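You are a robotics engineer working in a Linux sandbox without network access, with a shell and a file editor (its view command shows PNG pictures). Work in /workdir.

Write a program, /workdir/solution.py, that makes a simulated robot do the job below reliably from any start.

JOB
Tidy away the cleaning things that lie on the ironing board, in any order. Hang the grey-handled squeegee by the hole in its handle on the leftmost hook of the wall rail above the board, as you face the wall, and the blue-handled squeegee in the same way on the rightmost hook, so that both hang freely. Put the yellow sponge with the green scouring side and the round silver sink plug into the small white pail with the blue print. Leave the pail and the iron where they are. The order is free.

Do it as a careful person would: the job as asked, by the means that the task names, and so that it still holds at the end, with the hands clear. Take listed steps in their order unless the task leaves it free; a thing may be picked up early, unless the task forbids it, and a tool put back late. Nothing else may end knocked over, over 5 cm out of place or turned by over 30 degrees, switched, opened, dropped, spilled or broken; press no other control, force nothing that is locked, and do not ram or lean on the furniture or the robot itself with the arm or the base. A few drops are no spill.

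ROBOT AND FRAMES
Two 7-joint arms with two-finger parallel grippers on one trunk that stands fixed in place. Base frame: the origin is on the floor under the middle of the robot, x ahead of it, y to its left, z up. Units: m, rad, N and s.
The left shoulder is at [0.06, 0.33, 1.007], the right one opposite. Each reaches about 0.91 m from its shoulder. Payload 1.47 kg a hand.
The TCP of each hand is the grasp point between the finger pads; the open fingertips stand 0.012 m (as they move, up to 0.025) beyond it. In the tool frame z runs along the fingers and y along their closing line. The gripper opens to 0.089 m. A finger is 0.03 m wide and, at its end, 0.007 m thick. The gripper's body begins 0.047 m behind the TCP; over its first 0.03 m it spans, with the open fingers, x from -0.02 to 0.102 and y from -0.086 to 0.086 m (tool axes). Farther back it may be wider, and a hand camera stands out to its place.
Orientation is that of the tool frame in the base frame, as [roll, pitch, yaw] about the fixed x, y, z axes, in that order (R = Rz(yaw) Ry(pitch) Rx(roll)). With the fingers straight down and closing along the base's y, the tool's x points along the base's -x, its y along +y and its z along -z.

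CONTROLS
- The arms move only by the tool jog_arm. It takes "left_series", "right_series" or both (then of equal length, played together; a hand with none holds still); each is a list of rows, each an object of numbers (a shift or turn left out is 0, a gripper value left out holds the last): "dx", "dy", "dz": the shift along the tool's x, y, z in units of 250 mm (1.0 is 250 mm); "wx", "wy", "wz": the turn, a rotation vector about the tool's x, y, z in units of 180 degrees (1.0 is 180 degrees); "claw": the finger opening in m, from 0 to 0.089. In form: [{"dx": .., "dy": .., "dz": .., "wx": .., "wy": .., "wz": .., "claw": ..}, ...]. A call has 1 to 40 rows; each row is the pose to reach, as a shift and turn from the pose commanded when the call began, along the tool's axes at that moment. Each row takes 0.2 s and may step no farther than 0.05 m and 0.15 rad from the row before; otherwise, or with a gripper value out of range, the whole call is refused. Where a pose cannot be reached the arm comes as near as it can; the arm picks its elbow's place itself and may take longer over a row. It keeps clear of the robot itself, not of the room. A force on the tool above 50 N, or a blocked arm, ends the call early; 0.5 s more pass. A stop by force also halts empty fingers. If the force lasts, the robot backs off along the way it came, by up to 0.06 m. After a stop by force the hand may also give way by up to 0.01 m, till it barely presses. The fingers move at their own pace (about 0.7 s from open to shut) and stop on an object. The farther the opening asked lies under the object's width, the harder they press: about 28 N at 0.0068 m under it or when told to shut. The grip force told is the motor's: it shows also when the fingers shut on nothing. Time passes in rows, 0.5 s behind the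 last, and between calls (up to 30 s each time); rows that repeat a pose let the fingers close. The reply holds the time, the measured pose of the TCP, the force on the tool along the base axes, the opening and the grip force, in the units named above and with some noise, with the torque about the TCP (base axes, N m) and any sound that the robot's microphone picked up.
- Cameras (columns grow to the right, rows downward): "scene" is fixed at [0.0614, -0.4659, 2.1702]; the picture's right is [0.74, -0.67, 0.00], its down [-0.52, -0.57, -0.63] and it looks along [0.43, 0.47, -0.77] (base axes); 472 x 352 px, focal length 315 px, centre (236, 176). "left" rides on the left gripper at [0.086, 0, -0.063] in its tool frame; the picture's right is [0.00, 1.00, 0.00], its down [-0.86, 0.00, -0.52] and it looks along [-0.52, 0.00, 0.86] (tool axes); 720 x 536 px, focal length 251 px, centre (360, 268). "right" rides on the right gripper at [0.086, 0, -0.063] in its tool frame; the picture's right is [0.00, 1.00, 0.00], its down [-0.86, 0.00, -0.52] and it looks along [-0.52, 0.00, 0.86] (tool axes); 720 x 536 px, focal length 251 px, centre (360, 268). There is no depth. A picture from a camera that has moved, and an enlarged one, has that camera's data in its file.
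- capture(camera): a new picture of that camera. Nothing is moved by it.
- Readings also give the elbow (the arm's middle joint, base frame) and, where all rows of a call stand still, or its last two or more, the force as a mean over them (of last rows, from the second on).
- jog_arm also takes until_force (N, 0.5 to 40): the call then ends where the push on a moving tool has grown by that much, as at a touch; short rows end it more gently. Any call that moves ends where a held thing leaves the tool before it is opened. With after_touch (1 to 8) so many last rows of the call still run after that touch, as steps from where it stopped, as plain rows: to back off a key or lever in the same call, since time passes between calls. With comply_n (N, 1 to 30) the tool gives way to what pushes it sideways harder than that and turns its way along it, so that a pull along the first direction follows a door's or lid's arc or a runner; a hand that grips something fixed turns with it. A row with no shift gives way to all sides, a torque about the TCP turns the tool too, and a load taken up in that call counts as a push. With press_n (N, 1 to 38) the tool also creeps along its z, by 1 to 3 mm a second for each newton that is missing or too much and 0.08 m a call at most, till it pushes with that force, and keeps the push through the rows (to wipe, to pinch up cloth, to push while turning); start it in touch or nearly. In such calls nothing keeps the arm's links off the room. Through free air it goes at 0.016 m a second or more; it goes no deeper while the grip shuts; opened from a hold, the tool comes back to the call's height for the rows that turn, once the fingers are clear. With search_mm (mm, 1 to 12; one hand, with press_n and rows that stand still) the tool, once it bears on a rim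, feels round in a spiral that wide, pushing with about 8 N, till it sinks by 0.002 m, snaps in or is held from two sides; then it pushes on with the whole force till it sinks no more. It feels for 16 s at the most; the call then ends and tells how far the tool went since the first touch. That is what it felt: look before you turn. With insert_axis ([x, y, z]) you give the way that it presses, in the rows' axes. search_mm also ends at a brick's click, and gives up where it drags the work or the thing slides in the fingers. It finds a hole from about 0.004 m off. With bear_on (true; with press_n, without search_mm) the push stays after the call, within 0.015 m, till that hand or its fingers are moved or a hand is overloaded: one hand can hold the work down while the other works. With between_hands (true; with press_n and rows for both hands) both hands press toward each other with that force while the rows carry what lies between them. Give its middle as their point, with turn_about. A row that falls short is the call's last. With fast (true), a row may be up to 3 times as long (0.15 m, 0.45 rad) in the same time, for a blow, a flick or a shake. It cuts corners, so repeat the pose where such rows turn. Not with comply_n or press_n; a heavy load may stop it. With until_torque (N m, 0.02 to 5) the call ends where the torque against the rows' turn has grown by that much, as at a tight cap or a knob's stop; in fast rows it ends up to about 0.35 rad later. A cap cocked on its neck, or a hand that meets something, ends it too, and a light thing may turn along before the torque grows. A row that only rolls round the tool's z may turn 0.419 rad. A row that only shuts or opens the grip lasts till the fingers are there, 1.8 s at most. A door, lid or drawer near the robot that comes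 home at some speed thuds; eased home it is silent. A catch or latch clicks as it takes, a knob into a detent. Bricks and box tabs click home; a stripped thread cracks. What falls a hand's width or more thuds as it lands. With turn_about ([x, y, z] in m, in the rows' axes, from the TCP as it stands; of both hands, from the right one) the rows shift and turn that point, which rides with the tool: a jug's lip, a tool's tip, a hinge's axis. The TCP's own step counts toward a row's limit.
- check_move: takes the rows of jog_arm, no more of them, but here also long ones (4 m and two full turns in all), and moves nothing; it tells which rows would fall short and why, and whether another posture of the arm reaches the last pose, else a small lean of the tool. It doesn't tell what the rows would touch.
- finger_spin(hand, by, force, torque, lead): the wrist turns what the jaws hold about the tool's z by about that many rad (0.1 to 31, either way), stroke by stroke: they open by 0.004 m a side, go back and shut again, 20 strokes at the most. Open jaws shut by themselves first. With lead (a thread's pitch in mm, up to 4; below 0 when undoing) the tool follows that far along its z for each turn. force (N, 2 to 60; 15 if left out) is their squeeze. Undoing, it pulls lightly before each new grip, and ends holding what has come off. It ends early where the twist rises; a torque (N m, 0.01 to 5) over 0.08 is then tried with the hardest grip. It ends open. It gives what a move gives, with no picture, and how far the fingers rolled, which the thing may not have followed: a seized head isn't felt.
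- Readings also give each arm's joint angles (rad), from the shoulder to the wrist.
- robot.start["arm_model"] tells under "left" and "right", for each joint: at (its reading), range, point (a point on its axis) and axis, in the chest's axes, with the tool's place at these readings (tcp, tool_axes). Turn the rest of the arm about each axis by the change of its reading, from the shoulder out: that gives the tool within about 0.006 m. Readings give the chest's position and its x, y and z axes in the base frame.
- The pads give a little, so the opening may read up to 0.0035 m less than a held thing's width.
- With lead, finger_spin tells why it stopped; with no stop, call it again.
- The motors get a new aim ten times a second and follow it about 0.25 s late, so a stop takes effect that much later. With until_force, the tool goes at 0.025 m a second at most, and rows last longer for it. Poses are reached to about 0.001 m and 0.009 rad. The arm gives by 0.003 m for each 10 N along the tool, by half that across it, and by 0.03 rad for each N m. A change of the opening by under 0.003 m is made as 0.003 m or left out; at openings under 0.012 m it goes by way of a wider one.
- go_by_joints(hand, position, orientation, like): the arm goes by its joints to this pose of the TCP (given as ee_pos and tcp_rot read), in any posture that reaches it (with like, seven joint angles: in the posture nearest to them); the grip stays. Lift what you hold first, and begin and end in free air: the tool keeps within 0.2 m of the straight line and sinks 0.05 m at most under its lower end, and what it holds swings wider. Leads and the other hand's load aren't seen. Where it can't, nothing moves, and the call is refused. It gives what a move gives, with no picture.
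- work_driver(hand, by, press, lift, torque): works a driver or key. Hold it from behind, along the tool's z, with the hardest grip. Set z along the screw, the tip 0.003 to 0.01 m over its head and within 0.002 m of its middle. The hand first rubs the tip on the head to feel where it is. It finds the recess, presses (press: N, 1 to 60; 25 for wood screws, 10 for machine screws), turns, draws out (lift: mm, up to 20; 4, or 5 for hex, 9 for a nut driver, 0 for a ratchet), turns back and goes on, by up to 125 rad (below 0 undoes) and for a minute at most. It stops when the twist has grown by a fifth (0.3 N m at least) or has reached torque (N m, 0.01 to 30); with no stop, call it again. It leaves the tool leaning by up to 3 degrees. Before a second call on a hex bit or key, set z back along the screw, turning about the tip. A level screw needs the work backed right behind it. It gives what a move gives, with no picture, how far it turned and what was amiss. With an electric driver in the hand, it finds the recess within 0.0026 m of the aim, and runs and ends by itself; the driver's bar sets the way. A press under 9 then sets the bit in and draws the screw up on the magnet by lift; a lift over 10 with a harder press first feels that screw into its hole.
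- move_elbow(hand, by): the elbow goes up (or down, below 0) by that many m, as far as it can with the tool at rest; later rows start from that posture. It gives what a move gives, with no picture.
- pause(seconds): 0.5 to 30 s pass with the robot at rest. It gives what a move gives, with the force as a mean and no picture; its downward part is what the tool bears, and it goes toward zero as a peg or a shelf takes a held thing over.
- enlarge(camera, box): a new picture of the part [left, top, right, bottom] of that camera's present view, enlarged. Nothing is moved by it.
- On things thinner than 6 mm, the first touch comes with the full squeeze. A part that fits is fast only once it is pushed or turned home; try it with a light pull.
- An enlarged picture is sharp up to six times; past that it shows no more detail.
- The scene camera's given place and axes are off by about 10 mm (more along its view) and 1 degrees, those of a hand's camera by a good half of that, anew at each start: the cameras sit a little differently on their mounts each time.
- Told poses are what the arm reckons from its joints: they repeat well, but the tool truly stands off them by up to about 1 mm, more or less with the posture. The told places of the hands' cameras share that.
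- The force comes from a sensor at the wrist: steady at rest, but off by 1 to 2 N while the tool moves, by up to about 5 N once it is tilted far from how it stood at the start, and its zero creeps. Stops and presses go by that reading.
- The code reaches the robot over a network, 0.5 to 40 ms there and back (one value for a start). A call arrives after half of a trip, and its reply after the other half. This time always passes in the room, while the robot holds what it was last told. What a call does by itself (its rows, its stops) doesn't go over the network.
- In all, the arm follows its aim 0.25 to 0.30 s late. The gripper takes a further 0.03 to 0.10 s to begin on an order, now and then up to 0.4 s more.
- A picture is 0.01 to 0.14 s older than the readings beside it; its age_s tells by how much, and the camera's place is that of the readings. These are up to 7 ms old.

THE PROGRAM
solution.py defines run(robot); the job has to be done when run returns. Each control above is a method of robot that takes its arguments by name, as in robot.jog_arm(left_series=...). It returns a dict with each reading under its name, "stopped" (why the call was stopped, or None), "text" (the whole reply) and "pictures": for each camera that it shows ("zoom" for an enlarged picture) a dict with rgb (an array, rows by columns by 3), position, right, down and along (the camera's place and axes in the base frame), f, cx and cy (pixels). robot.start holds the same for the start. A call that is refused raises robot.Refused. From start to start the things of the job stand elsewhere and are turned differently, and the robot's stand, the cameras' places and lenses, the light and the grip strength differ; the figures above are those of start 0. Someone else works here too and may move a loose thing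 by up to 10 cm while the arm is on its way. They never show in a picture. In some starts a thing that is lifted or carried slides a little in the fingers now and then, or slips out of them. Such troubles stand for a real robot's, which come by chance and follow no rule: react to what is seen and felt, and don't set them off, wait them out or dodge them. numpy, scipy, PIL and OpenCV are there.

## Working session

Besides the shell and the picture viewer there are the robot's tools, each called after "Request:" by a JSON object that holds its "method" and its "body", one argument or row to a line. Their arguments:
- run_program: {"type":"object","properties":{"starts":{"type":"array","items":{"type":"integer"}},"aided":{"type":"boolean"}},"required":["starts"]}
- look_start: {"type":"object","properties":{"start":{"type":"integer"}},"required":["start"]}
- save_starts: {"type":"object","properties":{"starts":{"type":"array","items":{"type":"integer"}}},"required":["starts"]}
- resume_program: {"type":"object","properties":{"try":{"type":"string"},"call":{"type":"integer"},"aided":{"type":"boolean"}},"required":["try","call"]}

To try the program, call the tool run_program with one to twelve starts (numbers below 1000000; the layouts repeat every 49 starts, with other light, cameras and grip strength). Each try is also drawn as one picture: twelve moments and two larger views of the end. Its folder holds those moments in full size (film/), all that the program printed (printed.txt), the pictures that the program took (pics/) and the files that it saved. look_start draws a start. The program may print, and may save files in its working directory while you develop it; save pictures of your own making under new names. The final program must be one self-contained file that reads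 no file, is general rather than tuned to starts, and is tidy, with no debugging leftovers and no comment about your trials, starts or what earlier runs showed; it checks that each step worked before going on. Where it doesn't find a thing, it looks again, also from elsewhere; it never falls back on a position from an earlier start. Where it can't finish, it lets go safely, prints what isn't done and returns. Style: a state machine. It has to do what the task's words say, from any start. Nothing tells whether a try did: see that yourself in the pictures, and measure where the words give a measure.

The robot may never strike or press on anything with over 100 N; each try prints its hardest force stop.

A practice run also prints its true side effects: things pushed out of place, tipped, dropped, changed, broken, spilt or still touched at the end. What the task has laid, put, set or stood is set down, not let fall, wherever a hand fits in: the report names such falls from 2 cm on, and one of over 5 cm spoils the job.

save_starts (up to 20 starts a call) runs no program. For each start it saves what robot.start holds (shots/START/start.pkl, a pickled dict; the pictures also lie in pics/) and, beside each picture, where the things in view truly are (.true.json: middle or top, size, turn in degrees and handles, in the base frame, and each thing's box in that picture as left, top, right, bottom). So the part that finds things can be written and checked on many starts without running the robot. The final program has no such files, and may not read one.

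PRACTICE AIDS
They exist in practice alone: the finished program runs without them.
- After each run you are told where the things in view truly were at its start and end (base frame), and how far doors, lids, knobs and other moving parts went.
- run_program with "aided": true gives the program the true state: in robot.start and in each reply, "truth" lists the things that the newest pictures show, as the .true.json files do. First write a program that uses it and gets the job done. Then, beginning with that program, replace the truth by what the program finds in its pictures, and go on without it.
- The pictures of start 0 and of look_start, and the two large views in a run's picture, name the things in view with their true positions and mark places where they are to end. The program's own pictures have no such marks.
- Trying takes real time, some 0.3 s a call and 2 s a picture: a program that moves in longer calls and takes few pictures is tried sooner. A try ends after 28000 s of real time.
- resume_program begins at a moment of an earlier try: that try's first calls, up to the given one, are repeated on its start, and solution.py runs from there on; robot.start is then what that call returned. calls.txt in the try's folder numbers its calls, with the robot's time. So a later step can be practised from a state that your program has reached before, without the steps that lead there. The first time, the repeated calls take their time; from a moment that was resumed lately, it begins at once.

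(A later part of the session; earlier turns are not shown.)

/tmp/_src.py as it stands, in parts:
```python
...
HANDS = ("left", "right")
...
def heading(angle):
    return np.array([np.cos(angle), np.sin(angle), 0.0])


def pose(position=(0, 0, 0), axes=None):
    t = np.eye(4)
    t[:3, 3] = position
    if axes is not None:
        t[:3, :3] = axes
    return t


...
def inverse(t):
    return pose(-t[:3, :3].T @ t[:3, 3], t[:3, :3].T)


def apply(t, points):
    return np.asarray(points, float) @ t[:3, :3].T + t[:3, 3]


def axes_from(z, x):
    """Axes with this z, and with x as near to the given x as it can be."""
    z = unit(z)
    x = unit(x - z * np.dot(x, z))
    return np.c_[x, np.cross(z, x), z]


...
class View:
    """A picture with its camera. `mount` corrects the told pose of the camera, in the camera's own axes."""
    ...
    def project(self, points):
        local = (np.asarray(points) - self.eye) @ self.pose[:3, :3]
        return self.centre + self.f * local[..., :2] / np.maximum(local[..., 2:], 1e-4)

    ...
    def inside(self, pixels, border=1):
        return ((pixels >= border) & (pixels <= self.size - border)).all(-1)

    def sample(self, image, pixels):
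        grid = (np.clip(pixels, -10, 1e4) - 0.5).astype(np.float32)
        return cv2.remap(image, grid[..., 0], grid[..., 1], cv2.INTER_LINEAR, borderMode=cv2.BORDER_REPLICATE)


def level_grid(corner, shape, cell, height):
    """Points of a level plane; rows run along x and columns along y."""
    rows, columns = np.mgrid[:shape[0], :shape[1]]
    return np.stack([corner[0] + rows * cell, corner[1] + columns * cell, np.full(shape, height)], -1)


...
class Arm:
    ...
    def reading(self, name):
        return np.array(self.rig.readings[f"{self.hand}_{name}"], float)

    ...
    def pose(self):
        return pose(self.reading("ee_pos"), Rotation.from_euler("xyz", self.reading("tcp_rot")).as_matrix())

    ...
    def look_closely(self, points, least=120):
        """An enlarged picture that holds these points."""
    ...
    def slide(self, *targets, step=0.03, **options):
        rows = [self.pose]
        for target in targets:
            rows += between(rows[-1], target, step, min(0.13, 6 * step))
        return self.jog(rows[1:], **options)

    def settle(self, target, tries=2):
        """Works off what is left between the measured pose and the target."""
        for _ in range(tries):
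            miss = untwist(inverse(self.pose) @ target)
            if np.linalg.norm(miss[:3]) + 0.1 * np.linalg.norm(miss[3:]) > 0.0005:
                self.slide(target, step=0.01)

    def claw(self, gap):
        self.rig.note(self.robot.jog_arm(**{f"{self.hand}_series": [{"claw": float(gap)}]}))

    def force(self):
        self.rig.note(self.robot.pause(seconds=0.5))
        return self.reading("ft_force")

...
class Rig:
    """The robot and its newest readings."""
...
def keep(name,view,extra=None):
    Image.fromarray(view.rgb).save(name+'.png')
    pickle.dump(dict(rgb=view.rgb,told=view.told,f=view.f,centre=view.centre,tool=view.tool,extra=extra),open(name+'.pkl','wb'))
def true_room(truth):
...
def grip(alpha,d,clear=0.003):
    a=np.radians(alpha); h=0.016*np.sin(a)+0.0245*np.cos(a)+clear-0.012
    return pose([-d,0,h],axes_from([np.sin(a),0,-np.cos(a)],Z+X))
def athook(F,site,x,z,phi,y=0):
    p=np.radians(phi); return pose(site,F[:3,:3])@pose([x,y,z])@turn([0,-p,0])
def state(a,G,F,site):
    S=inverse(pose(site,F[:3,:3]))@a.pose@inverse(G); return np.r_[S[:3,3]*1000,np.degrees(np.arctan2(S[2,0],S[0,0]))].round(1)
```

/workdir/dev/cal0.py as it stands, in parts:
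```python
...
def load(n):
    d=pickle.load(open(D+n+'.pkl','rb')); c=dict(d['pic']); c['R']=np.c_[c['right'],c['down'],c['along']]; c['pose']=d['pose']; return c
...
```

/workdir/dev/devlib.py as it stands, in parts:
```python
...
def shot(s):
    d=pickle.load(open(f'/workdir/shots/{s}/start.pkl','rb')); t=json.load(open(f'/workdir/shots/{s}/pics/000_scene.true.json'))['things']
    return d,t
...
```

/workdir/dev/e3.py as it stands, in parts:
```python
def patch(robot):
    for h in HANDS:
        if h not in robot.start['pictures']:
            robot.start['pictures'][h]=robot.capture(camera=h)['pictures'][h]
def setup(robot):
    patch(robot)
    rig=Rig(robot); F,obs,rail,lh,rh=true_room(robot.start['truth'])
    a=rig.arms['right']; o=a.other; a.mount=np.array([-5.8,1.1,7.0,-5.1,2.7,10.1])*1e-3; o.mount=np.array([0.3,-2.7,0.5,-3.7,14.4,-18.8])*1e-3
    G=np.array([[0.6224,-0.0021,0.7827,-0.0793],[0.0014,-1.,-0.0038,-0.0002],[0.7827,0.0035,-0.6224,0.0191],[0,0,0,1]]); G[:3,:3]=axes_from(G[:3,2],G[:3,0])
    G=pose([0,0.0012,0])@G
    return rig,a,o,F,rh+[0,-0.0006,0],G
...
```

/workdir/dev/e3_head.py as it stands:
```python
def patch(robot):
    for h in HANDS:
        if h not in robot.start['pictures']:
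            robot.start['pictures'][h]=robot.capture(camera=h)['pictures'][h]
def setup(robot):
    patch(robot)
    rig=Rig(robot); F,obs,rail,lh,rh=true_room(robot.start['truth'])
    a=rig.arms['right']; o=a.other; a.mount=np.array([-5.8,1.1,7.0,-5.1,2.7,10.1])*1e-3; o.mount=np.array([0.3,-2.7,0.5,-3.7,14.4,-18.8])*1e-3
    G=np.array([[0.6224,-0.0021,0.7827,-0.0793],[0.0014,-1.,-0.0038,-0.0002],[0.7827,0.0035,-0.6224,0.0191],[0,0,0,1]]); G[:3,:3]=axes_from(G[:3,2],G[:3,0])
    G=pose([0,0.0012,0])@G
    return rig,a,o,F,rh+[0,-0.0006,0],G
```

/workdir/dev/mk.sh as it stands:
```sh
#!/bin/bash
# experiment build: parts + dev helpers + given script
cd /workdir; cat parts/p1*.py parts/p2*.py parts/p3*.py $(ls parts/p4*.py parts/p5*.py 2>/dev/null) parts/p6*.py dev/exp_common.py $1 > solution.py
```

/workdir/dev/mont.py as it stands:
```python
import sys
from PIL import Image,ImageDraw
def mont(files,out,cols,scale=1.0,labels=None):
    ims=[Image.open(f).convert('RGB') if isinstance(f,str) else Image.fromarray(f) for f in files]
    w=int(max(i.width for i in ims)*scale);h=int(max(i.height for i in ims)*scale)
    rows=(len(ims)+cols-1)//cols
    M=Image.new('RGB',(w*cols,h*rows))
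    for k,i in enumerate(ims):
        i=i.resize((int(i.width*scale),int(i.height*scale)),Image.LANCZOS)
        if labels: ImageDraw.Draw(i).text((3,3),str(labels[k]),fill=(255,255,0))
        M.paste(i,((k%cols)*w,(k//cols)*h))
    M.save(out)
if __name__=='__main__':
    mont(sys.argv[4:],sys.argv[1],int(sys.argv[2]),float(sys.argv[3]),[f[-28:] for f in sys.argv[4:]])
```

View /workdir/view/a.png

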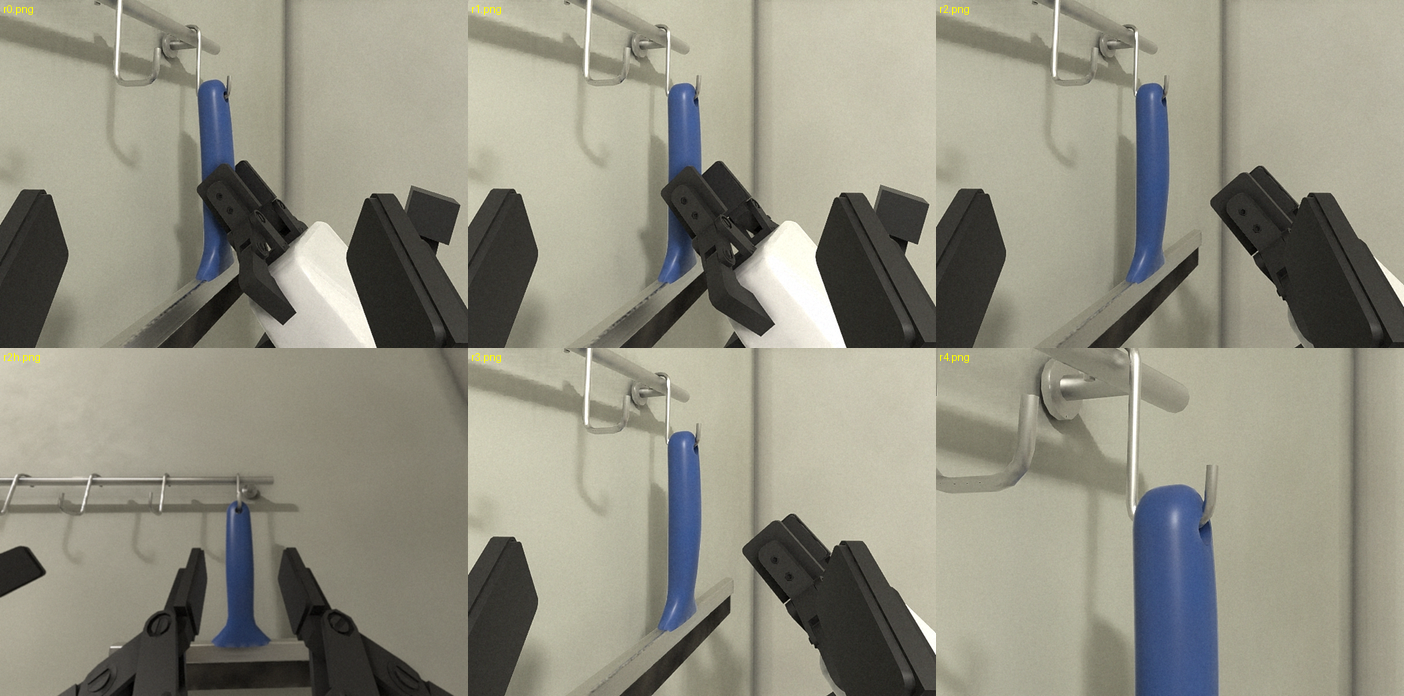

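```bash
cd /workdir && cat > dev/reach.py <<'EOF'
import sys; sys.path.insert(0,'/workdir/dev')
from devlib import *
def need(T,sh):
    P=T[:3,3]-0.2466*T[:3,2]-sh; h=P@T[:3,2]; rho=np.linalg.norm(P-h*T[:3,2]); return np.hypot(rho-0.076,h)
for s in range(49):
    d,t=shot(s); T={}
    for cam in('scene','left','right'):
        for x in json.load(open(f'/workdir/shots/{s}/pics/000_{cam}.true.json'))['things']:
            T.setdefault(x['name'],{})[tuple(x.get('centre',x.get('top')))]=x
    L=T.get('left laundry hook rail hook'); R=T.get('right laundry hook rail hook')
    out=f'{s:2d} '
    l=np.array(list(L)[0]) if L else None; r=np.array(list(R)[0]) if R else None
    if l is None and r is None: print(s,'none'); continue
    yaw=np.radians(list((L or R).values())[0]['yaw']+90); y=heading(yaw+np.pi/2)
    if l is None: l=r+0.5*y
    if r is None: r=l-0.5*y
    F=pose(np.r_[l[:2],0],np.c_[np.cross(y,Z),y,Z])
    out+=f'{l[:2]} '
    for site in(l,r):
        v=[min(need(athook(F,site,-0.015,0.011,ph)@grip(al,dd),np.array([0.06,sy,1.007])) for sy in(.33,-.33)) for al,dd,ph in((52,0.08,15),(58,0.09,20),(65,0.095,22))]
        out+=' | '+' '.join('%.3f'%x for x in v)
    iron=apply(inverse(F),list(T['iron'])[0])[:2] if 'iron' in T else None
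    print(out,'iron',None if iron is None else iron.round(2))
EOF
python3 dev/reach.py
```

```text
 0 [0.64 0.2 ]  | 0.637 0.578 0.538 | 0.626 0.566 0.525 iron None
 1 [0.64 0.15]  | 0.648 0.590 0.550 | 0.625 0.565 0.524 iron [-0.29  0.38]
 2 [0.64 0.15]  | 0.648 0.590 0.550 | 0.625 0.565 0.524 iron [-0.16  0.38]
 3 [0.69 0.1 ]  | 0.681 0.625 0.587 | 0.648 0.590 0.551 iron None
 4 [0.69 0.2 ]  | 0.657 0.599 0.560 | 0.646 0.587 0.548 iron [-0.23  0.27]
 5 [0.69 0.1 ]  | 0.681 0.625 0.587 | 0.648 0.590 0.551 iron [-0.33  0.38]
 6 [0.59 0.2 ]  | 0.621 0.561 0.519 | 0.609 0.549 0.506 iron None
 7 [0.74 0.15]  | 0.689 0.634 0.597 | 0.668 0.611 0.574 iron [-0.23  0.34]
 8 [0.64 0.25]  | 0.630 0.570 0.529 | 0.630 0.570 0.529 iron [-0.23  0.33]
 9 [0.69 0.  ]  | 0.717 0.664 0.628 | 0.665 0.608 0.569 iron [-0.23  0.54]
10 [0.64 0.2 ]  | 0.637 0.578 0.538 | 0.626 0.566 0.525 iron [-0.23  0.34]
11 [0.69 0.1 ]  | 0.681 0.625 0.587 | 0.648 0.590 0.551 iron [-0.34  0.38]
12 [0.64 0.25]  | 0.630 0.570 0.529 | 0.630 0.570 0.529 iron None
13 [0.74 0.15]  | 0.689 0.634 0.597 | 0.668 0.611 0.574 iron None
14 [0.74 0.25]  | 0.672 0.615 0.578 | 0.672 0.615 0.578 iron [-0.23  0.27]
15 [0.64 0.25]  | 0.630 0.570 0.529 | 0.630 0.570 0.529 iron [-0.23  0.25]
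16 [0.64 0.25]  | 0.630 0.570 0.529 | 0.630 0.570 0.529 iron None
17 [0.69 0.1 ]  | 0.681 0.625 0.587 | 0.648 0.590 0.551 iron [-0.23  0.46]
18 [ 0.7   -0.276]  | 0.747 0.699 0.664 | 0.586 0.524 0.478 iron None
19 [0.84 0.25]  | 0.726 0.672 0.639 | 0.726 0.672 0.639 iron None
20 [0.69 0.1 ]  | 0.681 0.625 0.587 | 0.648 0.590 0.551 iron [-0.15  0.38]
21 [0.69 0.1 ]  | 0.681 0.625 0.587 | 0.648 0.590 0.551 iron [-0.23  0.48]
22 [0.79 0.2 ]  | 0.705 0.650 0.615 | 0.694 0.639 0.603 iron [-0.38  0.38]
23 [0.74 0.05]  | 0.719 0.665 0.630 | 0.677 0.621 0.584 iron None
24 [0.64 0.25]  | 0.630 0.570 0.529 | 0.630 0.570 0.529 iron None
25 [0.64 0.15]  | 0.648 0.590 0.550 | 0.625 0.565 0.524 iron [-0.23  0.26]
26 [0.79 0.2 ]  | 0.705 0.650 0.615 | 0.694 0.639 0.603 iron [-0.43  0.38]
27 [0.69 0.25]  | 0.649 0.591 0.552 | 0.649 0.591 0.552 iron [-0.23  0.24]
28 [0.64 0.25]  | 0.630 0.570 0.529 | 0.630 0.570 0.529 iron None
29 [0.64 0.15]  | 0.648 0.590 0.550 | 0.625 0.565 0.524 iron None
30 [0.79 0.1 ]  | 0.727 0.674 0.640 | 0.697 0.641 0.606 iron [-0.41  0.38]
31 [0.64 0.15]  | 0.648 0.590 0.550 | 0.625 0.565 0.524 iron None
32 [0.74 0.25]  | 0.672 0.615 0.578 | 0.672 0.615 0.578 iron None
33 [0.69 0.  ]  | 0.717 0.664 0.628 | 0.665 0.608 0.569 iron [-0.23  0.57]
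34 [0.79 0.1 ]  | 0.727 0.674 0.640 | 0.697 0.641 0.606 iron [-0.41  0.38]
35 [0.59 0.2 ]  | 0.621 0.561 0.519 | 0.609 0.549 0.506 iron None
36 [0.69 0.2 ]  | 0.657 0.599 0.560 | 0.646 0.587 0.548 iron [-0.33  0.38]
37 [0.59 0.2 ]  | 0.621 0.561 0.519 | 0.609 0.549 0.506 iron None
38 [0.64 0.15]  | 0.648 0.590 0.550 | 0.625 0.565 0.524 iron None
39 [0.59 0.2 ]  | 0.621 0.561 0.519 | 0.609 0.549 0.506 iron [-0.23  0.27]
40 [0.69 0.1 ]  | 0.681 0.625 0.587 | 0.648 0.590 0.551 iron None
41 [ 0.7   -0.276]  | 0.747 0.699 0.664 | 0.586 0.524 0.478 iron None
42 [0.64 0.15]  | 0.648 0.590 0.550 | 0.625 0.565 0.524 iron [-0.16  0.38]
43 [0.64 0.15]  | 0.648 0.590 0.550 | 0.625 0.565 0.524 iron [-0.23  0.32]
44 [0.64 0.15]  | 0.648 0.590 0.550 | 0.625 0.565 0.524 iron None
45 [0.64 0.35]  | 0.625 0.565 0.524 | 0.648 0.590 0.550 iron None
46 [0.79 0.2 ]  | 0.705 0.650 0.615 | 0.694 0.639 0.603 iron [-0.43  0.38]
47 [0.69 0.2 ]  | 0.657 0.599 0.560 | 0.646 0.587 0.548 iron [-0.23  0.3 ]
48 [0.64 0.15]  | 0.648 0.590 0.550 | 0.625 0.565 0.524 iron [-0.23  0.43]
```

```bash
cd /workdir && cat dev/e3_head.py > dev/e3.py; cat >> dev/e3.py <<'EOF'
def run(robot):
    rig,a,o,F,site,G=setup(robot)
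    def at(x,z,p,y=0): return athook(F,site,x*1e-3,z*1e-3,p,y*1e-3)@G
    for p in (28,35,42):
        u=np.array([np.cos(np.radians(p)),0,np.sin(np.radians(p))]); n=np.array([-u[2],0,u[0]])
        c=np.array([-15.4,0,17.5])+n*12
        a.slide(at(c[0],c[2]+8,p),at(c[0],c[2],p),step=0.01); a.settle(at(c[0],c[2],p))
        f0=a.force(); t0=a.reading('ft_torque'); trail=[]
        for k in range(11):
            c=c-n*2
            for it in range(3):
                st=a.slide(at(c[0],c[2],p,c[1]),step=0.004); f=(a.force()-f0)@F[:3,:3]
                S=a.pose@inverse(G); tq=(a.reading('ft_torque')-t0-np.cross(S[:3,3]-a.pose[:3,3],F[:3,:3]@f))@F[:3,:3]
                if abs(f@u)<2: break
                c=c+u*np.clip(f@u*0.2,-2,2)
            trail.append(c.copy())
            print(p,c.round(1),state(a,G,F,site),'f',np.array([f@u,f[1],f@n]).round(1),'couple',tq[1].round(2))
            if np.linalg.norm(f)>10 or abs(tq[1])>0.35: break
        keep(f's{p}',o.look_closely(site+[-0.02,0,0.0],130)); keep(f'h{p}',a.look_closely(apply(a.pose@inverse(G),[[0.03,0,0],[-0.03,0,0]])))
        a.slide(*[at(c[0],c[2],p) for c in trail[::-1]],at(trail[0][0],trail[0][2]+10,p),step=0.004)
EOF
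dev/mk.sh dev/e3.py; head -12 runs/010_start39/calls.txt
```

```text
1 1.2 s jog_arm
2 3.8 s go_by_joints
3 6.5 s go_by_joints
4 9.1 s go_by_joints
5 10.3 s jog_arm
6 11.2 s jog_arm
7 12.0 s jog_arm
8 13.0 s pause
9 13.9 s jog_arm
10 15.1 s jog_arm
11 16.1 s pause
12 16.1 s capture
```

Request:
{"method": "resume_program", "body": {
  "try": "010_start39",
  "call": 27,
  "aided": true
}}

```text
start 39: the program ran to its end; ended at 128 s after 103 calls; force stops 0; side effects: squeegee is still touched; picture: runs/015_start39/film.png
truly, at the start (base frame, m): plug middle [0.26, -0.136, 0.893], turned -69.0 degrees; yogurt pail middle [0.415, -0.088, 0.937], turned 4.0 degrees; squeegee middle [0.407, 0.19, 0.892], turned -108.0 degrees; left laundry hook rail hook top [0.59, 0.2, 1.555], turned -90.0 degrees; squeegee middle [0.315, -0.313, 0.892], turned -1.0 degrees; right laundry hook rail hook top [0.59, -0.3, 1.555], turned -90.0 degrees; sponge middle [0.262, -0.022, 0.895], turned 89.0 degrees; iron heat dial middle [0.375, 0.468, 0.939], turned to 0.0 degrees (shut 0.0, open 270.0); pail handle middle [0.418, -0.135, 0.949], turned to -0.0 degrees (shut 0.0, open 200.0); iron middle [0.36, 0.468, 0.936], turned 0.0 degrees; wool wash bottle middle [0.406, 0.657, 1.465], turned -117.0 degrees; wool wash bottle middle [0.502, 0.656, 1.465], turned -98.0 degrees
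truly, at the end (base frame, m): plug middle [0.26, -0.136, 0.893], turned -69.0 degrees; yogurt pail middle [0.415, -0.088, 0.937], turned 3.0 degrees; squeegee middle [0.407, 0.19, 0.892], turned -108.0 degrees; left laundry hook rail hook top [0.59, 0.2, 1.555], turned -90.0 degrees; squeegee middle [0.515, -0.299, 1.535], turned 90.0 degrees; right laundry hook rail hook top [0.59, -0.3, 1.555], turned -90.0 degrees; sponge middle [0.262, -0.022, 0.895], turned 89.0 degrees
truly, parts that move: iron heat dial turns from 0 (shut) to 270 (open) degrees: 0 at the start, 0 to 0 on the way, 0 at the end; pail handle turns from 0 (shut) to 200 (open) degrees: -0 at the start, -0 to -0 on the way, -0 at the end
] [-19.1  -0.1  24.   27.7] f [ 0.1  0.2 -0.2] couple -0.04
28 [-18.2   0.   22.8] [-18.2  -0.3  23.1  28.1] f [ 0.1 -0.1  0. ] couple 0.01
28 [-17.3   0.   21. ] [-17.1  -0.1  20.7  27.8] f [0.  0.1 0. ] couple -0.01
28 [-16.3   0.   19.3] [-17.2   0.2  20.2  28.2] f [-1.3 -0.4  0.9] couple 0.01
28 [-17.1   0.   16.6] [-16.3   0.2  17.   28. ] f [-3.4  0.   2.5] couple 0.0
28 [-16.7   0.   14.5] [-15.5  -1.3  13.4  28.1] f [-1.7  0.4  0.1] couple -0.02
28 [-15.8   0.   12.8] [-15.4   0.1  13.2  27.8] f [-0.7 -0.9  0.6] couple -0.02
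28 [-14.8   0.   11. ] [-15.4   0.1  11.5  28.2] f [-1.3 -0.8  0.6] couple 0.02
28 [-13.9   0.    9.2] [-15.3   0.1  11.2  28.2] f [ 0.8 -0.4  4.1] couple 0.24
28 [-13.    0.    7.5] [-15.3  -0.1  11.3  28.4] f [-0.2  0.   7.8] couple 0.6
35 [-21.1   0.   25.7] [-21.7   0.1  25.7  35.1] f [0.1 0.1 0.1] couple 0.03
35 [-20.    0.   24.1] [-20.    0.1  24.2  35.1] f [-0.  -0.1  0.1] couple 0.02
35 [-18.8   0.   22.4] [-19.3  -0.8  21.6  34.7] f [0.2 0.1 0.1] couple 0.05
35 [-17.7   0.   20.8] [-17.6   0.6  20.9  35.1] f [0.1 0.1 0.3] couple 0.08
35 [-16.5   0.   19.1] [-16.9  -0.1  19.6  35.1] f [0.1 0.4 0.3] couple 0.08
35 [-15.4   0.   17.5] [-15.6  -0.3  17.5  35.2] f [-0.6  0.2  1.5] couple 0.13
35 [-15.4   0.   15. ] [-14.5   0.1  15.3  35. ] f [-2.  -0.8  1.7] couple 0.06
35 [-14.3   0.   13.4] [-14.1   0.1  12.7  34.8] f [-1.3 -1.2  0.6] couple 0.09
35 [-14.    0.   11.2] [-13.3   0.4  11.6  35.1] f [-0.5 -0.1  0.1] couple -0.0
35 [-12.8   0.    9.5] [-13.    0.5   9.3  35.1] f [-0.2 -0.2  0.3] couple 0.04
35 [-11.7   0.    7.9] [-12.7  -0.1   8.6  35.4] f [-1.3  0.1  2. ] couple 0.09
42 [-22.1   0.   24.9] [-22.1  -0.7  25.   42.1] f [0.1 0.1 0.1] couple 0.04
42 [-20.8   0.   23.4] [-20.8   0.2  22.8  41.7] f [0.1 0.  0.3] couple 0.07
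42 [-19.4   0.   22. ] [-19.5  -0.2  22.1  42.1] f [0.3 0.2 0.4] couple 0.12
42 [-18.1   0.   20.5] [-18.4  -0.   20.6  42. ] f [0.1 0.2 0.1] couple 0.04
42 [-16.7   0.   19. ] [-16.1   0.   18.7  42. ] f [ 0.3 -0.1  0.2] couple 0.07
42 [-15.4   0.   17.5] [-15.2   0.6  17.6  42. ] f [ 0.3 -0.1  0.2] couple 0.08
42 [-14.1   0.   16. ] [-14.5  -0.1  16.   42. ] f [ 0.2 -0.1  0.1] couple 0.04
42 [-12.7   0.   14.5] [-12.9  -0.7  14.6  42. ] f [0.3 0.  0.2] couple 0.07
42 [-11.4   0.   13. ] [-11.6   0.4  13.   42.1] f [-1.2 -0.7  1.5] couple 0.06
42 [-10.    0.   11.6] [-10.8   0.1  12.1  42.2] f [-1.   0.1  1.4] couple 0.04
42 [-8.7  0.  10.1] [-7.6 -0.   9.4 41.7] f [0.1 0.  0.4] couple 0.1
```

```bash
cd /workdir/runs/015_start39 && python3 ../../dev/mont.py /workdir/view/a.png 3 0.65 s28.png s35.png s42.png h28.png h35.png h42.png
```

```text
(no output)
```

View /workdir/view/a.png

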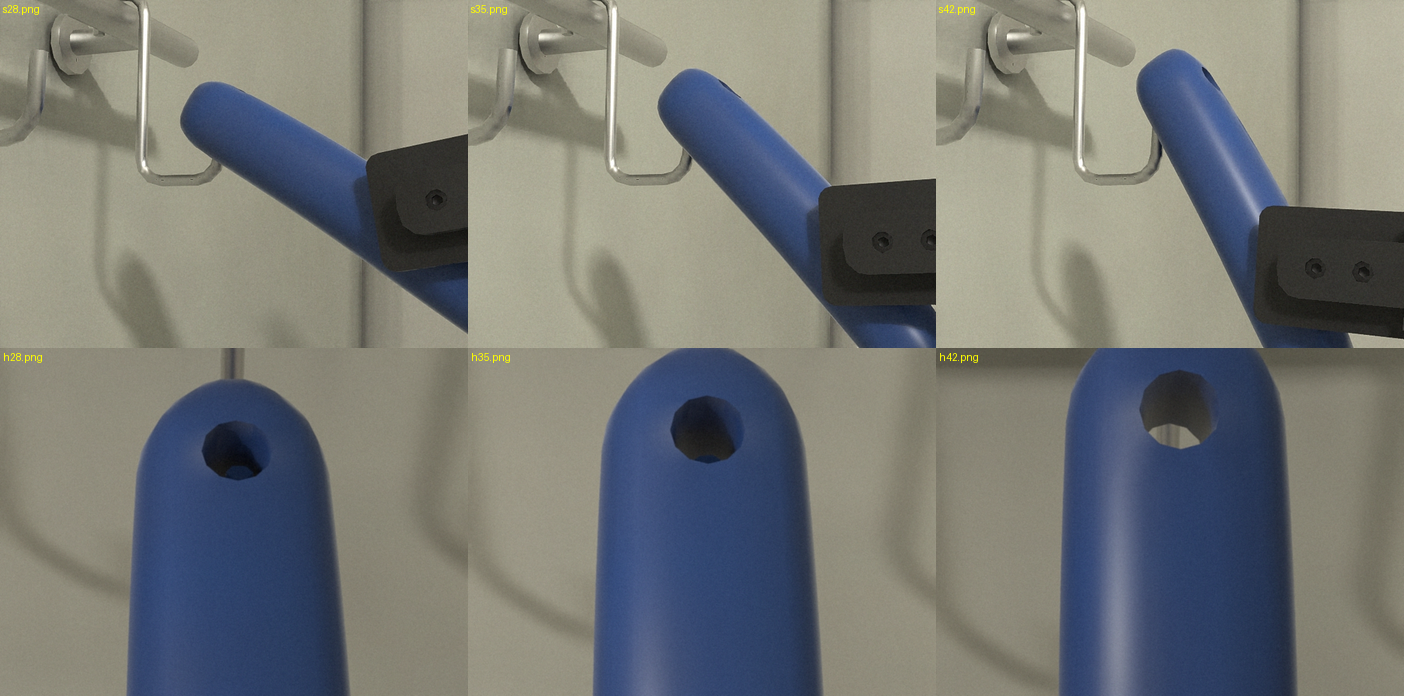

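```bash
cd /workdir && cat dev/e3_head.py > dev/e3.py; cat >> dev/e3.py <<'EOF'
def run(robot):
    patch(robot)
    rig=Rig(robot); F,obs,rail,lh,rh=true_room(json_truth)
    a=rig.arms['right']; o=a.other; o.mount=np.array([0.3,-2.7,0.5,-3.7,14.4,-18.8])*1e-3
    u=heading(np.radians(-91)); S=pose([0.3134-0.0012,-0.392,0.891],np.c_[u,np.cross(Z,u),Z])
    def g(al,d,h):
        al=np.radians(al); return S@pose([-d,0,h],axes_from([np.sin(al),0,-np.cos(al)],Z+X))
    a.claw(0.04)
    for al,d in((58,0.09),(62,0.09),(62,0.1),(66,0.08),(66,0.1),(70,0.1)):
        a.slide(g(al,d,0.045)); a.settle(g(al,d,0.045)); f0=a.force(); t0=a.reading('ft_torque')
        st=a.slide(g(al,d,0.008),step=0.0015,until_force=3)
        f=a.force()-f0; t=a.reading('ft_torque')-t0
        print(al,d,(inverse(S)@a.pose)[:3,3],f@S[:3,:3],'arm u of push',-(t@S[:3,1])/max(f[2],0.1),st,a.q)
        a.slide(g(al,d,0.045))
json_truth=[{'name':'left laundry hook rail hook','top':[0.59,0.2,1.555]},{'name':'right laundry hook rail hook','top':[0.59,-0.3,1.555]},{'name':'yogurt pail','centre':[0.415,-0.088,0.937]}]
EOF
dev/mk.sh dev/e3.py; python3 - <<'EOF'
import json
for s in range(49):
    t=json.load(open(f'/workdir/shots/{s}/pics/000_scene.true.json'))['things']
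    print(s,[(x['name'][:5],x['size']) for x in t if x['name'] in('squeegee','plug','sponge','yogurt pail')]) if s%8==0 else None
EOF
```

```text
0 [('plug', [0.068, 0.068, 0.027]), ('yogur', [0.162, 0.162, 0.115]), ('squee', [0.25, 0.18, 0.025]), ('squee', [0.25, 0.18, 0.025]), ('spong', [0.095, 0.065, 0.032])]
8 [('plug', [0.068, 0.068, 0.027]), ('yogur', [0.162, 0.162, 0.115]), ('squee', [0.25, 0.18, 0.025]), ('squee', [0.25, 0.18, 0.025]), ('spong', [0.095, 0.065, 0.032])]
16 [('plug', [0.068, 0.068, 0.027]), ('yogur', [0.162, 0.162, 0.115]), ('squee', [0.25, 0.18, 0.025]), ('squee', [0.25, 0.18, 0.025]), ('spong', [0.095, 0.065, 0.032])]
24 [('plug', [0.068, 0.068, 0.027]), ('yogur', [0.162, 0.162, 0.115]), ('squee', [0.25, 0.18, 0.025]), ('squee', [0.25, 0.18, 0.025]), ('spong', [0.095, 0.065, 0.032])]
32 [('plug', [0.068, 0.068, 0.027]), ('yogur', [0.162, 0.162, 0.115]), ('squee', [0.25, 0.18, 0.025]), ('squee', [0.25, 0.18, 0.025]), ('spong', [0.095, 0.065, 0.032])]
40 [('plug', [0.068, 0.068, 0.027]), ('yogur', [0.162, 0.162, 0.115]), ('squee', [0.25, 0.18, 0.025]), ('squee', [0.25, 0.18, 0.025]), ('spong', [0.095, 0.065, 0.032])]
48 [('plug', [0.068, 0.068, 0.027]), ('yogur', [0.162, 0.162, 0.115]), ('squee', [0.25, 0.18, 0.025]), ('squee', [0.25, 0.18, 0.025]), ('spong', [0.095, 0.065, 0.032])]
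```

Request:
{"method": "resume_program", "body": {
  "try": "010_start39",
  "call": 4,
  "aided": true
}}

```text
start 39: the program ran to its end; ended at 74 s after 45 calls; force stops 0; side effects: none; picture: runs/016_start39/film.png
truly, at the start (base frame, m): plug middle [0.26, -0.136, 0.893], turned -69.0 degrees; yogurt pail middle [0.415, -0.088, 0.937], turned 4.0 degrees; squeegee middle [0.407, 0.19, 0.892], turned -108.0 degrees; left laundry hook rail hook top [0.59, 0.2, 1.555], turned -90.0 degrees; squeegee middle [0.315, -0.313, 0.892], turned -1.0 degrees; right laundry hook rail hook top [0.59, -0.3, 1.555], turned -90.0 degrees; sponge middle [0.262, -0.022, 0.895], turned 89.0 degrees; iron heat dial middle [0.375, 0.468, 0.939], turned to 0.0 degrees (shut 0.0, open 270.0); pail handle middle [0.418, -0.135, 0.949], turned to -0.0 degrees (shut 0.0, open 200.0); iron middle [0.36, 0.468, 0.936], turned 0.0 degrees; wool wash bottle middle [0.406, 0.657, 1.465], turned -117.0 degrees; wool wash bottle middle [0.502, 0.656, 1.465], turned -98.0 degrees
truly, at the end (base frame, m): plug middle [0.26, -0.136, 0.893], turned -69.0 degrees; yogurt pail middle [0.446, -0.079, 0.937], turned 0.0 degrees; squeegee middle [0.407, 0.19, 0.892], turned -108.0 degrees; left laundry hook rail hook top [0.59, 0.2, 1.555], turned -90.0 degrees; squeegee middle [0.315, -0.313, 0.892], turned -1.0 degrees; right laundry hook rail hook top [0.59, -0.3, 1.555], turned -90.0 degrees; sponge middle [0.262, -0.022, 0.895], turned 89.0 degrees; pail handle middle [0.447, -0.126, 0.949], turned to -0.0 degrees (shut 0.0, open 200.0); ironing board middle [0.36, -0.091, 0.439], turned -90.0 degrees; iron heat dial middle [0.375, 0.468, 0.939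], turned to 0.0 degrees (shut 0.0, open 270.0); iron middle [0.36, 0.468, 0.936], turned 0.0 degrees; wool wash bottle middle [0.406, 0.657, 1.465], turned -117.0 degrees; wool wash bottle middle [0.502, 0.656, 1.465], turned -98.0 degrees
truly, parts that move: iron heat dial turns from 0 (shut) to 270 (open) degrees: 0 at the start, 0 to 0 on the way, 0 at the end; pail handle turns from 0 (shut) to 200 (open) degrees: -0 at the start, -0 to -0 on the way, -0 at the end
58 0.09 [-0.0902  0.0008  0.0156] [0.1    0.0017 0.4   ] arm u of push -0.12498096189454894 stopped in row 22 (right hand): the arm was blocked; the commanded pose is now the measured one [ 0.649 -0.12   0.093  2.553 -0.66   1.538  2.642]
62 0.09 [-0.0903  0.0005  0.0125] [ 0.1017 -0.0982  0.5   ] arm u of push 0.03999390780625564 stopped in row 25 (right hand): the force on the tool changed by as much as was asked; the commanded pose now lies on the row's line, as far along as the tool got [ 0.644 -0.04   0.119  2.52  -0.674  1.587  2.684]
62 0.1 [-0.1003 -0.0004  0.0129] [0.3    0.0052 0.1   ] arm u of push -0.40168431870628485 stopped in row 25 (right hand): the force on the tool changed by as much as was asked; the commanded pose now lies on the row's line, as far along as the tool got [ 0.646 -0.03   0.141  2.505 -0.661  1.592  2.695]
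66 0.08 [-0.0817  0.0016  0.012 ] [0.3999 0.007  0.3   ] arm u of push -0.16722302940730802 stopped in row 25 (right hand): the force on the tool changed by as much as was asked; the commanded pose now lies on the row's line, as far along as the tool got [ 0.625 -0.012  0.141  2.531 -0.71   1.606  2.717]
66 0.1 [-0.1008 -0.0002  0.0118] [ 0.2052 -0.2965  0.2   ] arm u of push -0.05173762540154789 stopped in row 25 (right hand): the force on the tool changed by as much as was asked; the commanded pose now lies on the row's line, as far along as the tool got [ 0.637  0.033  0.171  2.478 -0.677  1.637  2.73 ]
70 0.1 [-0.1001  0.0007  0.0118] [ 0.1035 -0.1982  0.9   ] arm u of push -0.10037260076980098 stopped in row 24 (right hand): the force on the tool changed by as much as was asked; the commanded pose now lies on the row's line, as far along as the tool got [ 0.637  0.098  0.185  2.449 -0.691  1.691  2.765]
```

```bash
cd /workdir && sed -n 28,74p runs/013_start39/calls.txt | awk '{printf "%s:%s ",$1,$4}'; cat dev/e3_head.py > dev/e3.py; cat >> dev/e3.py <<'EOF'
def run(robot):
    rig,a,o,F,site,G=setup(robot)
    def tr(r): return [(t['centre'],t['tilt']) for t in r.get('truth',[]) if t['name']=='squeegee' and t['centre'][2]>1]
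    print(state(a,G,F,site))
    a.claw(0.05); print(a.force(),a.gap)
    keep('r1',o.look_closely(site+[-0.02,0,-0.06],330)); print(tr(rig.readings))
    a.slide(pose(-0.06*F[:3,0])@a.pose,step=0.015); print(a.force())
    keep('r4',o.look_closely(site+[0,0,0],130)); print(tr(rig.readings))
EOF
dev/mk.sh dev/e3.py
```

```text
28:capture 29:capture 30:jog_arm 31:jog_arm 32:jog_arm 33:pause 34:jog_arm 35:jog_arm 36:pause 37:jog_arm 38:pause 39:jog_arm 40:pause 41:enlarge 42:enlarge 43:jog_arm 44:pause 45:jog_arm 46:pause 47:jog_arm 48:pause 49:jog_arm 50:pause 51:jog_arm 52:pause 53:enlarge 54:enlarge 55:jog_arm 56:pause 57:jog_arm 58:pause 59:jog_arm 60:pause 61:enlarge 62:enlarge 63:jog_arm 64:pause 65:jog_arm 66:pause 67:jog_arm 68:pause 69:enlarge 70:enlarge 71:jog_arm 72:pause 73:jog_arm 74:pause 
```

Request:
{"method": "resume_program", "body": {
  "try": "013_start39",
  "call": 56,
  "aided": true
}}

```text
start 39: the program ran to its end; ended at 66 s after 8 calls; force stops 0; side effects: none; picture: runs/017_start39/film.png
truly, at the start (base frame, m): plug middle [0.26, -0.136, 0.893], turned -69.0 degrees; yogurt pail middle [0.415, -0.088, 0.937], turned 4.0 degrees; squeegee middle [0.407, 0.19, 0.892], turned -108.0 degrees; left laundry hook rail hook top [0.59, 0.2, 1.555], turned -90.0 degrees; squeegee middle [0.315, -0.313, 0.892], turned -1.0 degrees; right laundry hook rail hook top [0.59, -0.3, 1.555], turned -90.0 degrees; sponge middle [0.262, -0.022, 0.895], turned 89.0 degrees; iron heat dial middle [0.375, 0.468, 0.939], turned to 0.0 degrees (shut 0.0, open 270.0); pail handle middle [0.418, -0.135, 0.949], turned to -0.0 degrees (shut 0.0, open 200.0); iron middle [0.36, 0.468, 0.936], turned 0.0 degrees; wool wash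 bottle middle [0.406, 0.657, 1.465], turned -117.0 degrees; wool wash bottle middle [0.502, 0.656, 1.465], turned -98.0 degrees
truly, at the end (base frame, m): plug middle [0.26, -0.136, 0.893], turned -69.0 degrees; yogurt pail middle [0.415, -0.088, 0.937], turned 3.0 degrees; squeegee middle [0.407, 0.19, 0.892], turned -108.0 degrees; left laundry hook rail hook top [0.59, 0.2, 1.555], turned -90.0 degrees; squeegee middle [0.585, -0.3, 1.472], turned 89.0 degrees; right laundry hook rail hook top [0.59, -0.3, 1.555], turned -90.0 degrees; sponge middle [0.262, -0.022, 0.895], turned 89.0 degrees
truly, parts that move: iron heat dial turns from 0 (shut) to 270 (open) degrees: 0 at the start, 0 to 0 on the way, 0 at the end; pail handle turns from 0 (shut) to 200 (open) degrees: -0 at the start, -0 to -0 on the way, -0 at the end
[-10.9  -0.1   2.8  49.7]
[0.7 0.5 0.5] 0.0501
[([0.585, -0.3, 1.472], 88)]
[0.7 0.6 0.5]
[([0.585, -0.3, 1.472], 88)]
```

Request:
{"method": "resume_program", "body": {
  "try": "013_start39",
  "call": 64,
  "aided": true
}}

```text
start 39: the program ran to its end; ended at 73 s after 8 calls; force stops 0; side effects: none; picture: runs/018_start39/film.png
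truly, at the start (base frame, m): plug middle [0.26, -0.136, 0.893], turned -69.0 degrees; yogurt pail middle [0.415, -0.088, 0.937], turned 4.0 degrees; squeegee middle [0.407, 0.19, 0.892], turned -108.0 degrees; left laundry hook rail hook top [0.59, 0.2, 1.555], turned -90.0 degrees; squeegee middle [0.315, -0.313, 0.892], turned -1.0 degrees; right laundry hook rail hook top [0.59, -0.3, 1.555], turned -90.0 degrees; sponge middle [0.262, -0.022, 0.895], turned 89.0 degrees; iron heat dial middle [0.375, 0.468, 0.939], turned to 0.0 degrees (shut 0.0, open 270.0); pail handle middle [0.418, -0.135, 0.949], turned to -0.0 degrees (shut 0.0, open 200.0); iron middle [0.36, 0.468, 0.936], turned 0.0 degrees; wool wash bottle middle [0.406, 0.657, 1.465], turned -117.0 degrees; wool wash bottle middle [0.502, 0.656, 1.465], turned -98.0 degrees
truly, at the end (base frame, m): yogurt pail middle [0.415, -0.088, 0.937], turned 3.0 degrees; squeegee middle [0.407, 0.19, 0.892], turned -108.0 degrees; left laundry hook rail hook top [0.59, 0.2, 1.555], turned -90.0 degrees; squeegee middle [0.585, -0.3, 1.472], turned 89.0 degrees; right laundry hook rail hook top [0.59, -0.3, 1.555], turned -90.0 degrees; sponge middle [0.262, -0.022, 0.895], turned 89.0 degrees
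truly, parts that move: iron heat dial turns from 0 (shut) to 270 (open) degrees: 0 at the start, 0 to 0 on the way, 0 at the end; pail handle turns from 0 (shut) to 200 (open) degrees: -0 at the start, -0 to -0 on the way, -0 at the end
[-7.4  0.5  0.6 65. ]
[0.5 0.3 0.7] 0.0501
[([0.585, -0.3, 1.472], 88)]
[0.5 0.3 0.8]
[([0.585, -0.3, 1.472], 88)]
```

```bash
cd /workdir && cat > dev/ortho1.py <<'EOF'
import sys; sys.path.insert(0,'/workdir/dev')
from devlib import *
rows=[]
for s in map(int,sys.argv[1:]):
    d,t=shot(s); r=[]
    for h in HANDS:
        v=View(d['pictures'][h]); g=level_grid([0.05,-0.85],(400,760),0.002,0.895)
        p=v.project(g); im=v.sample(v.rgb,p)*v.inside(p)[...,None]; im=im[::-1,::-1].copy()
        cv2.putText(im,f'{s} {h}',(5,15),0,0.5,(255,255,0)); r.append(im)
    rows.append(np.hstack(r))
Image.fromarray(np.vstack(rows).astype(np.uint8)).save('/workdir/view/a.png')
EOF
python3 dev/ortho1.py 3 18 30
```

```text
(no output)
```

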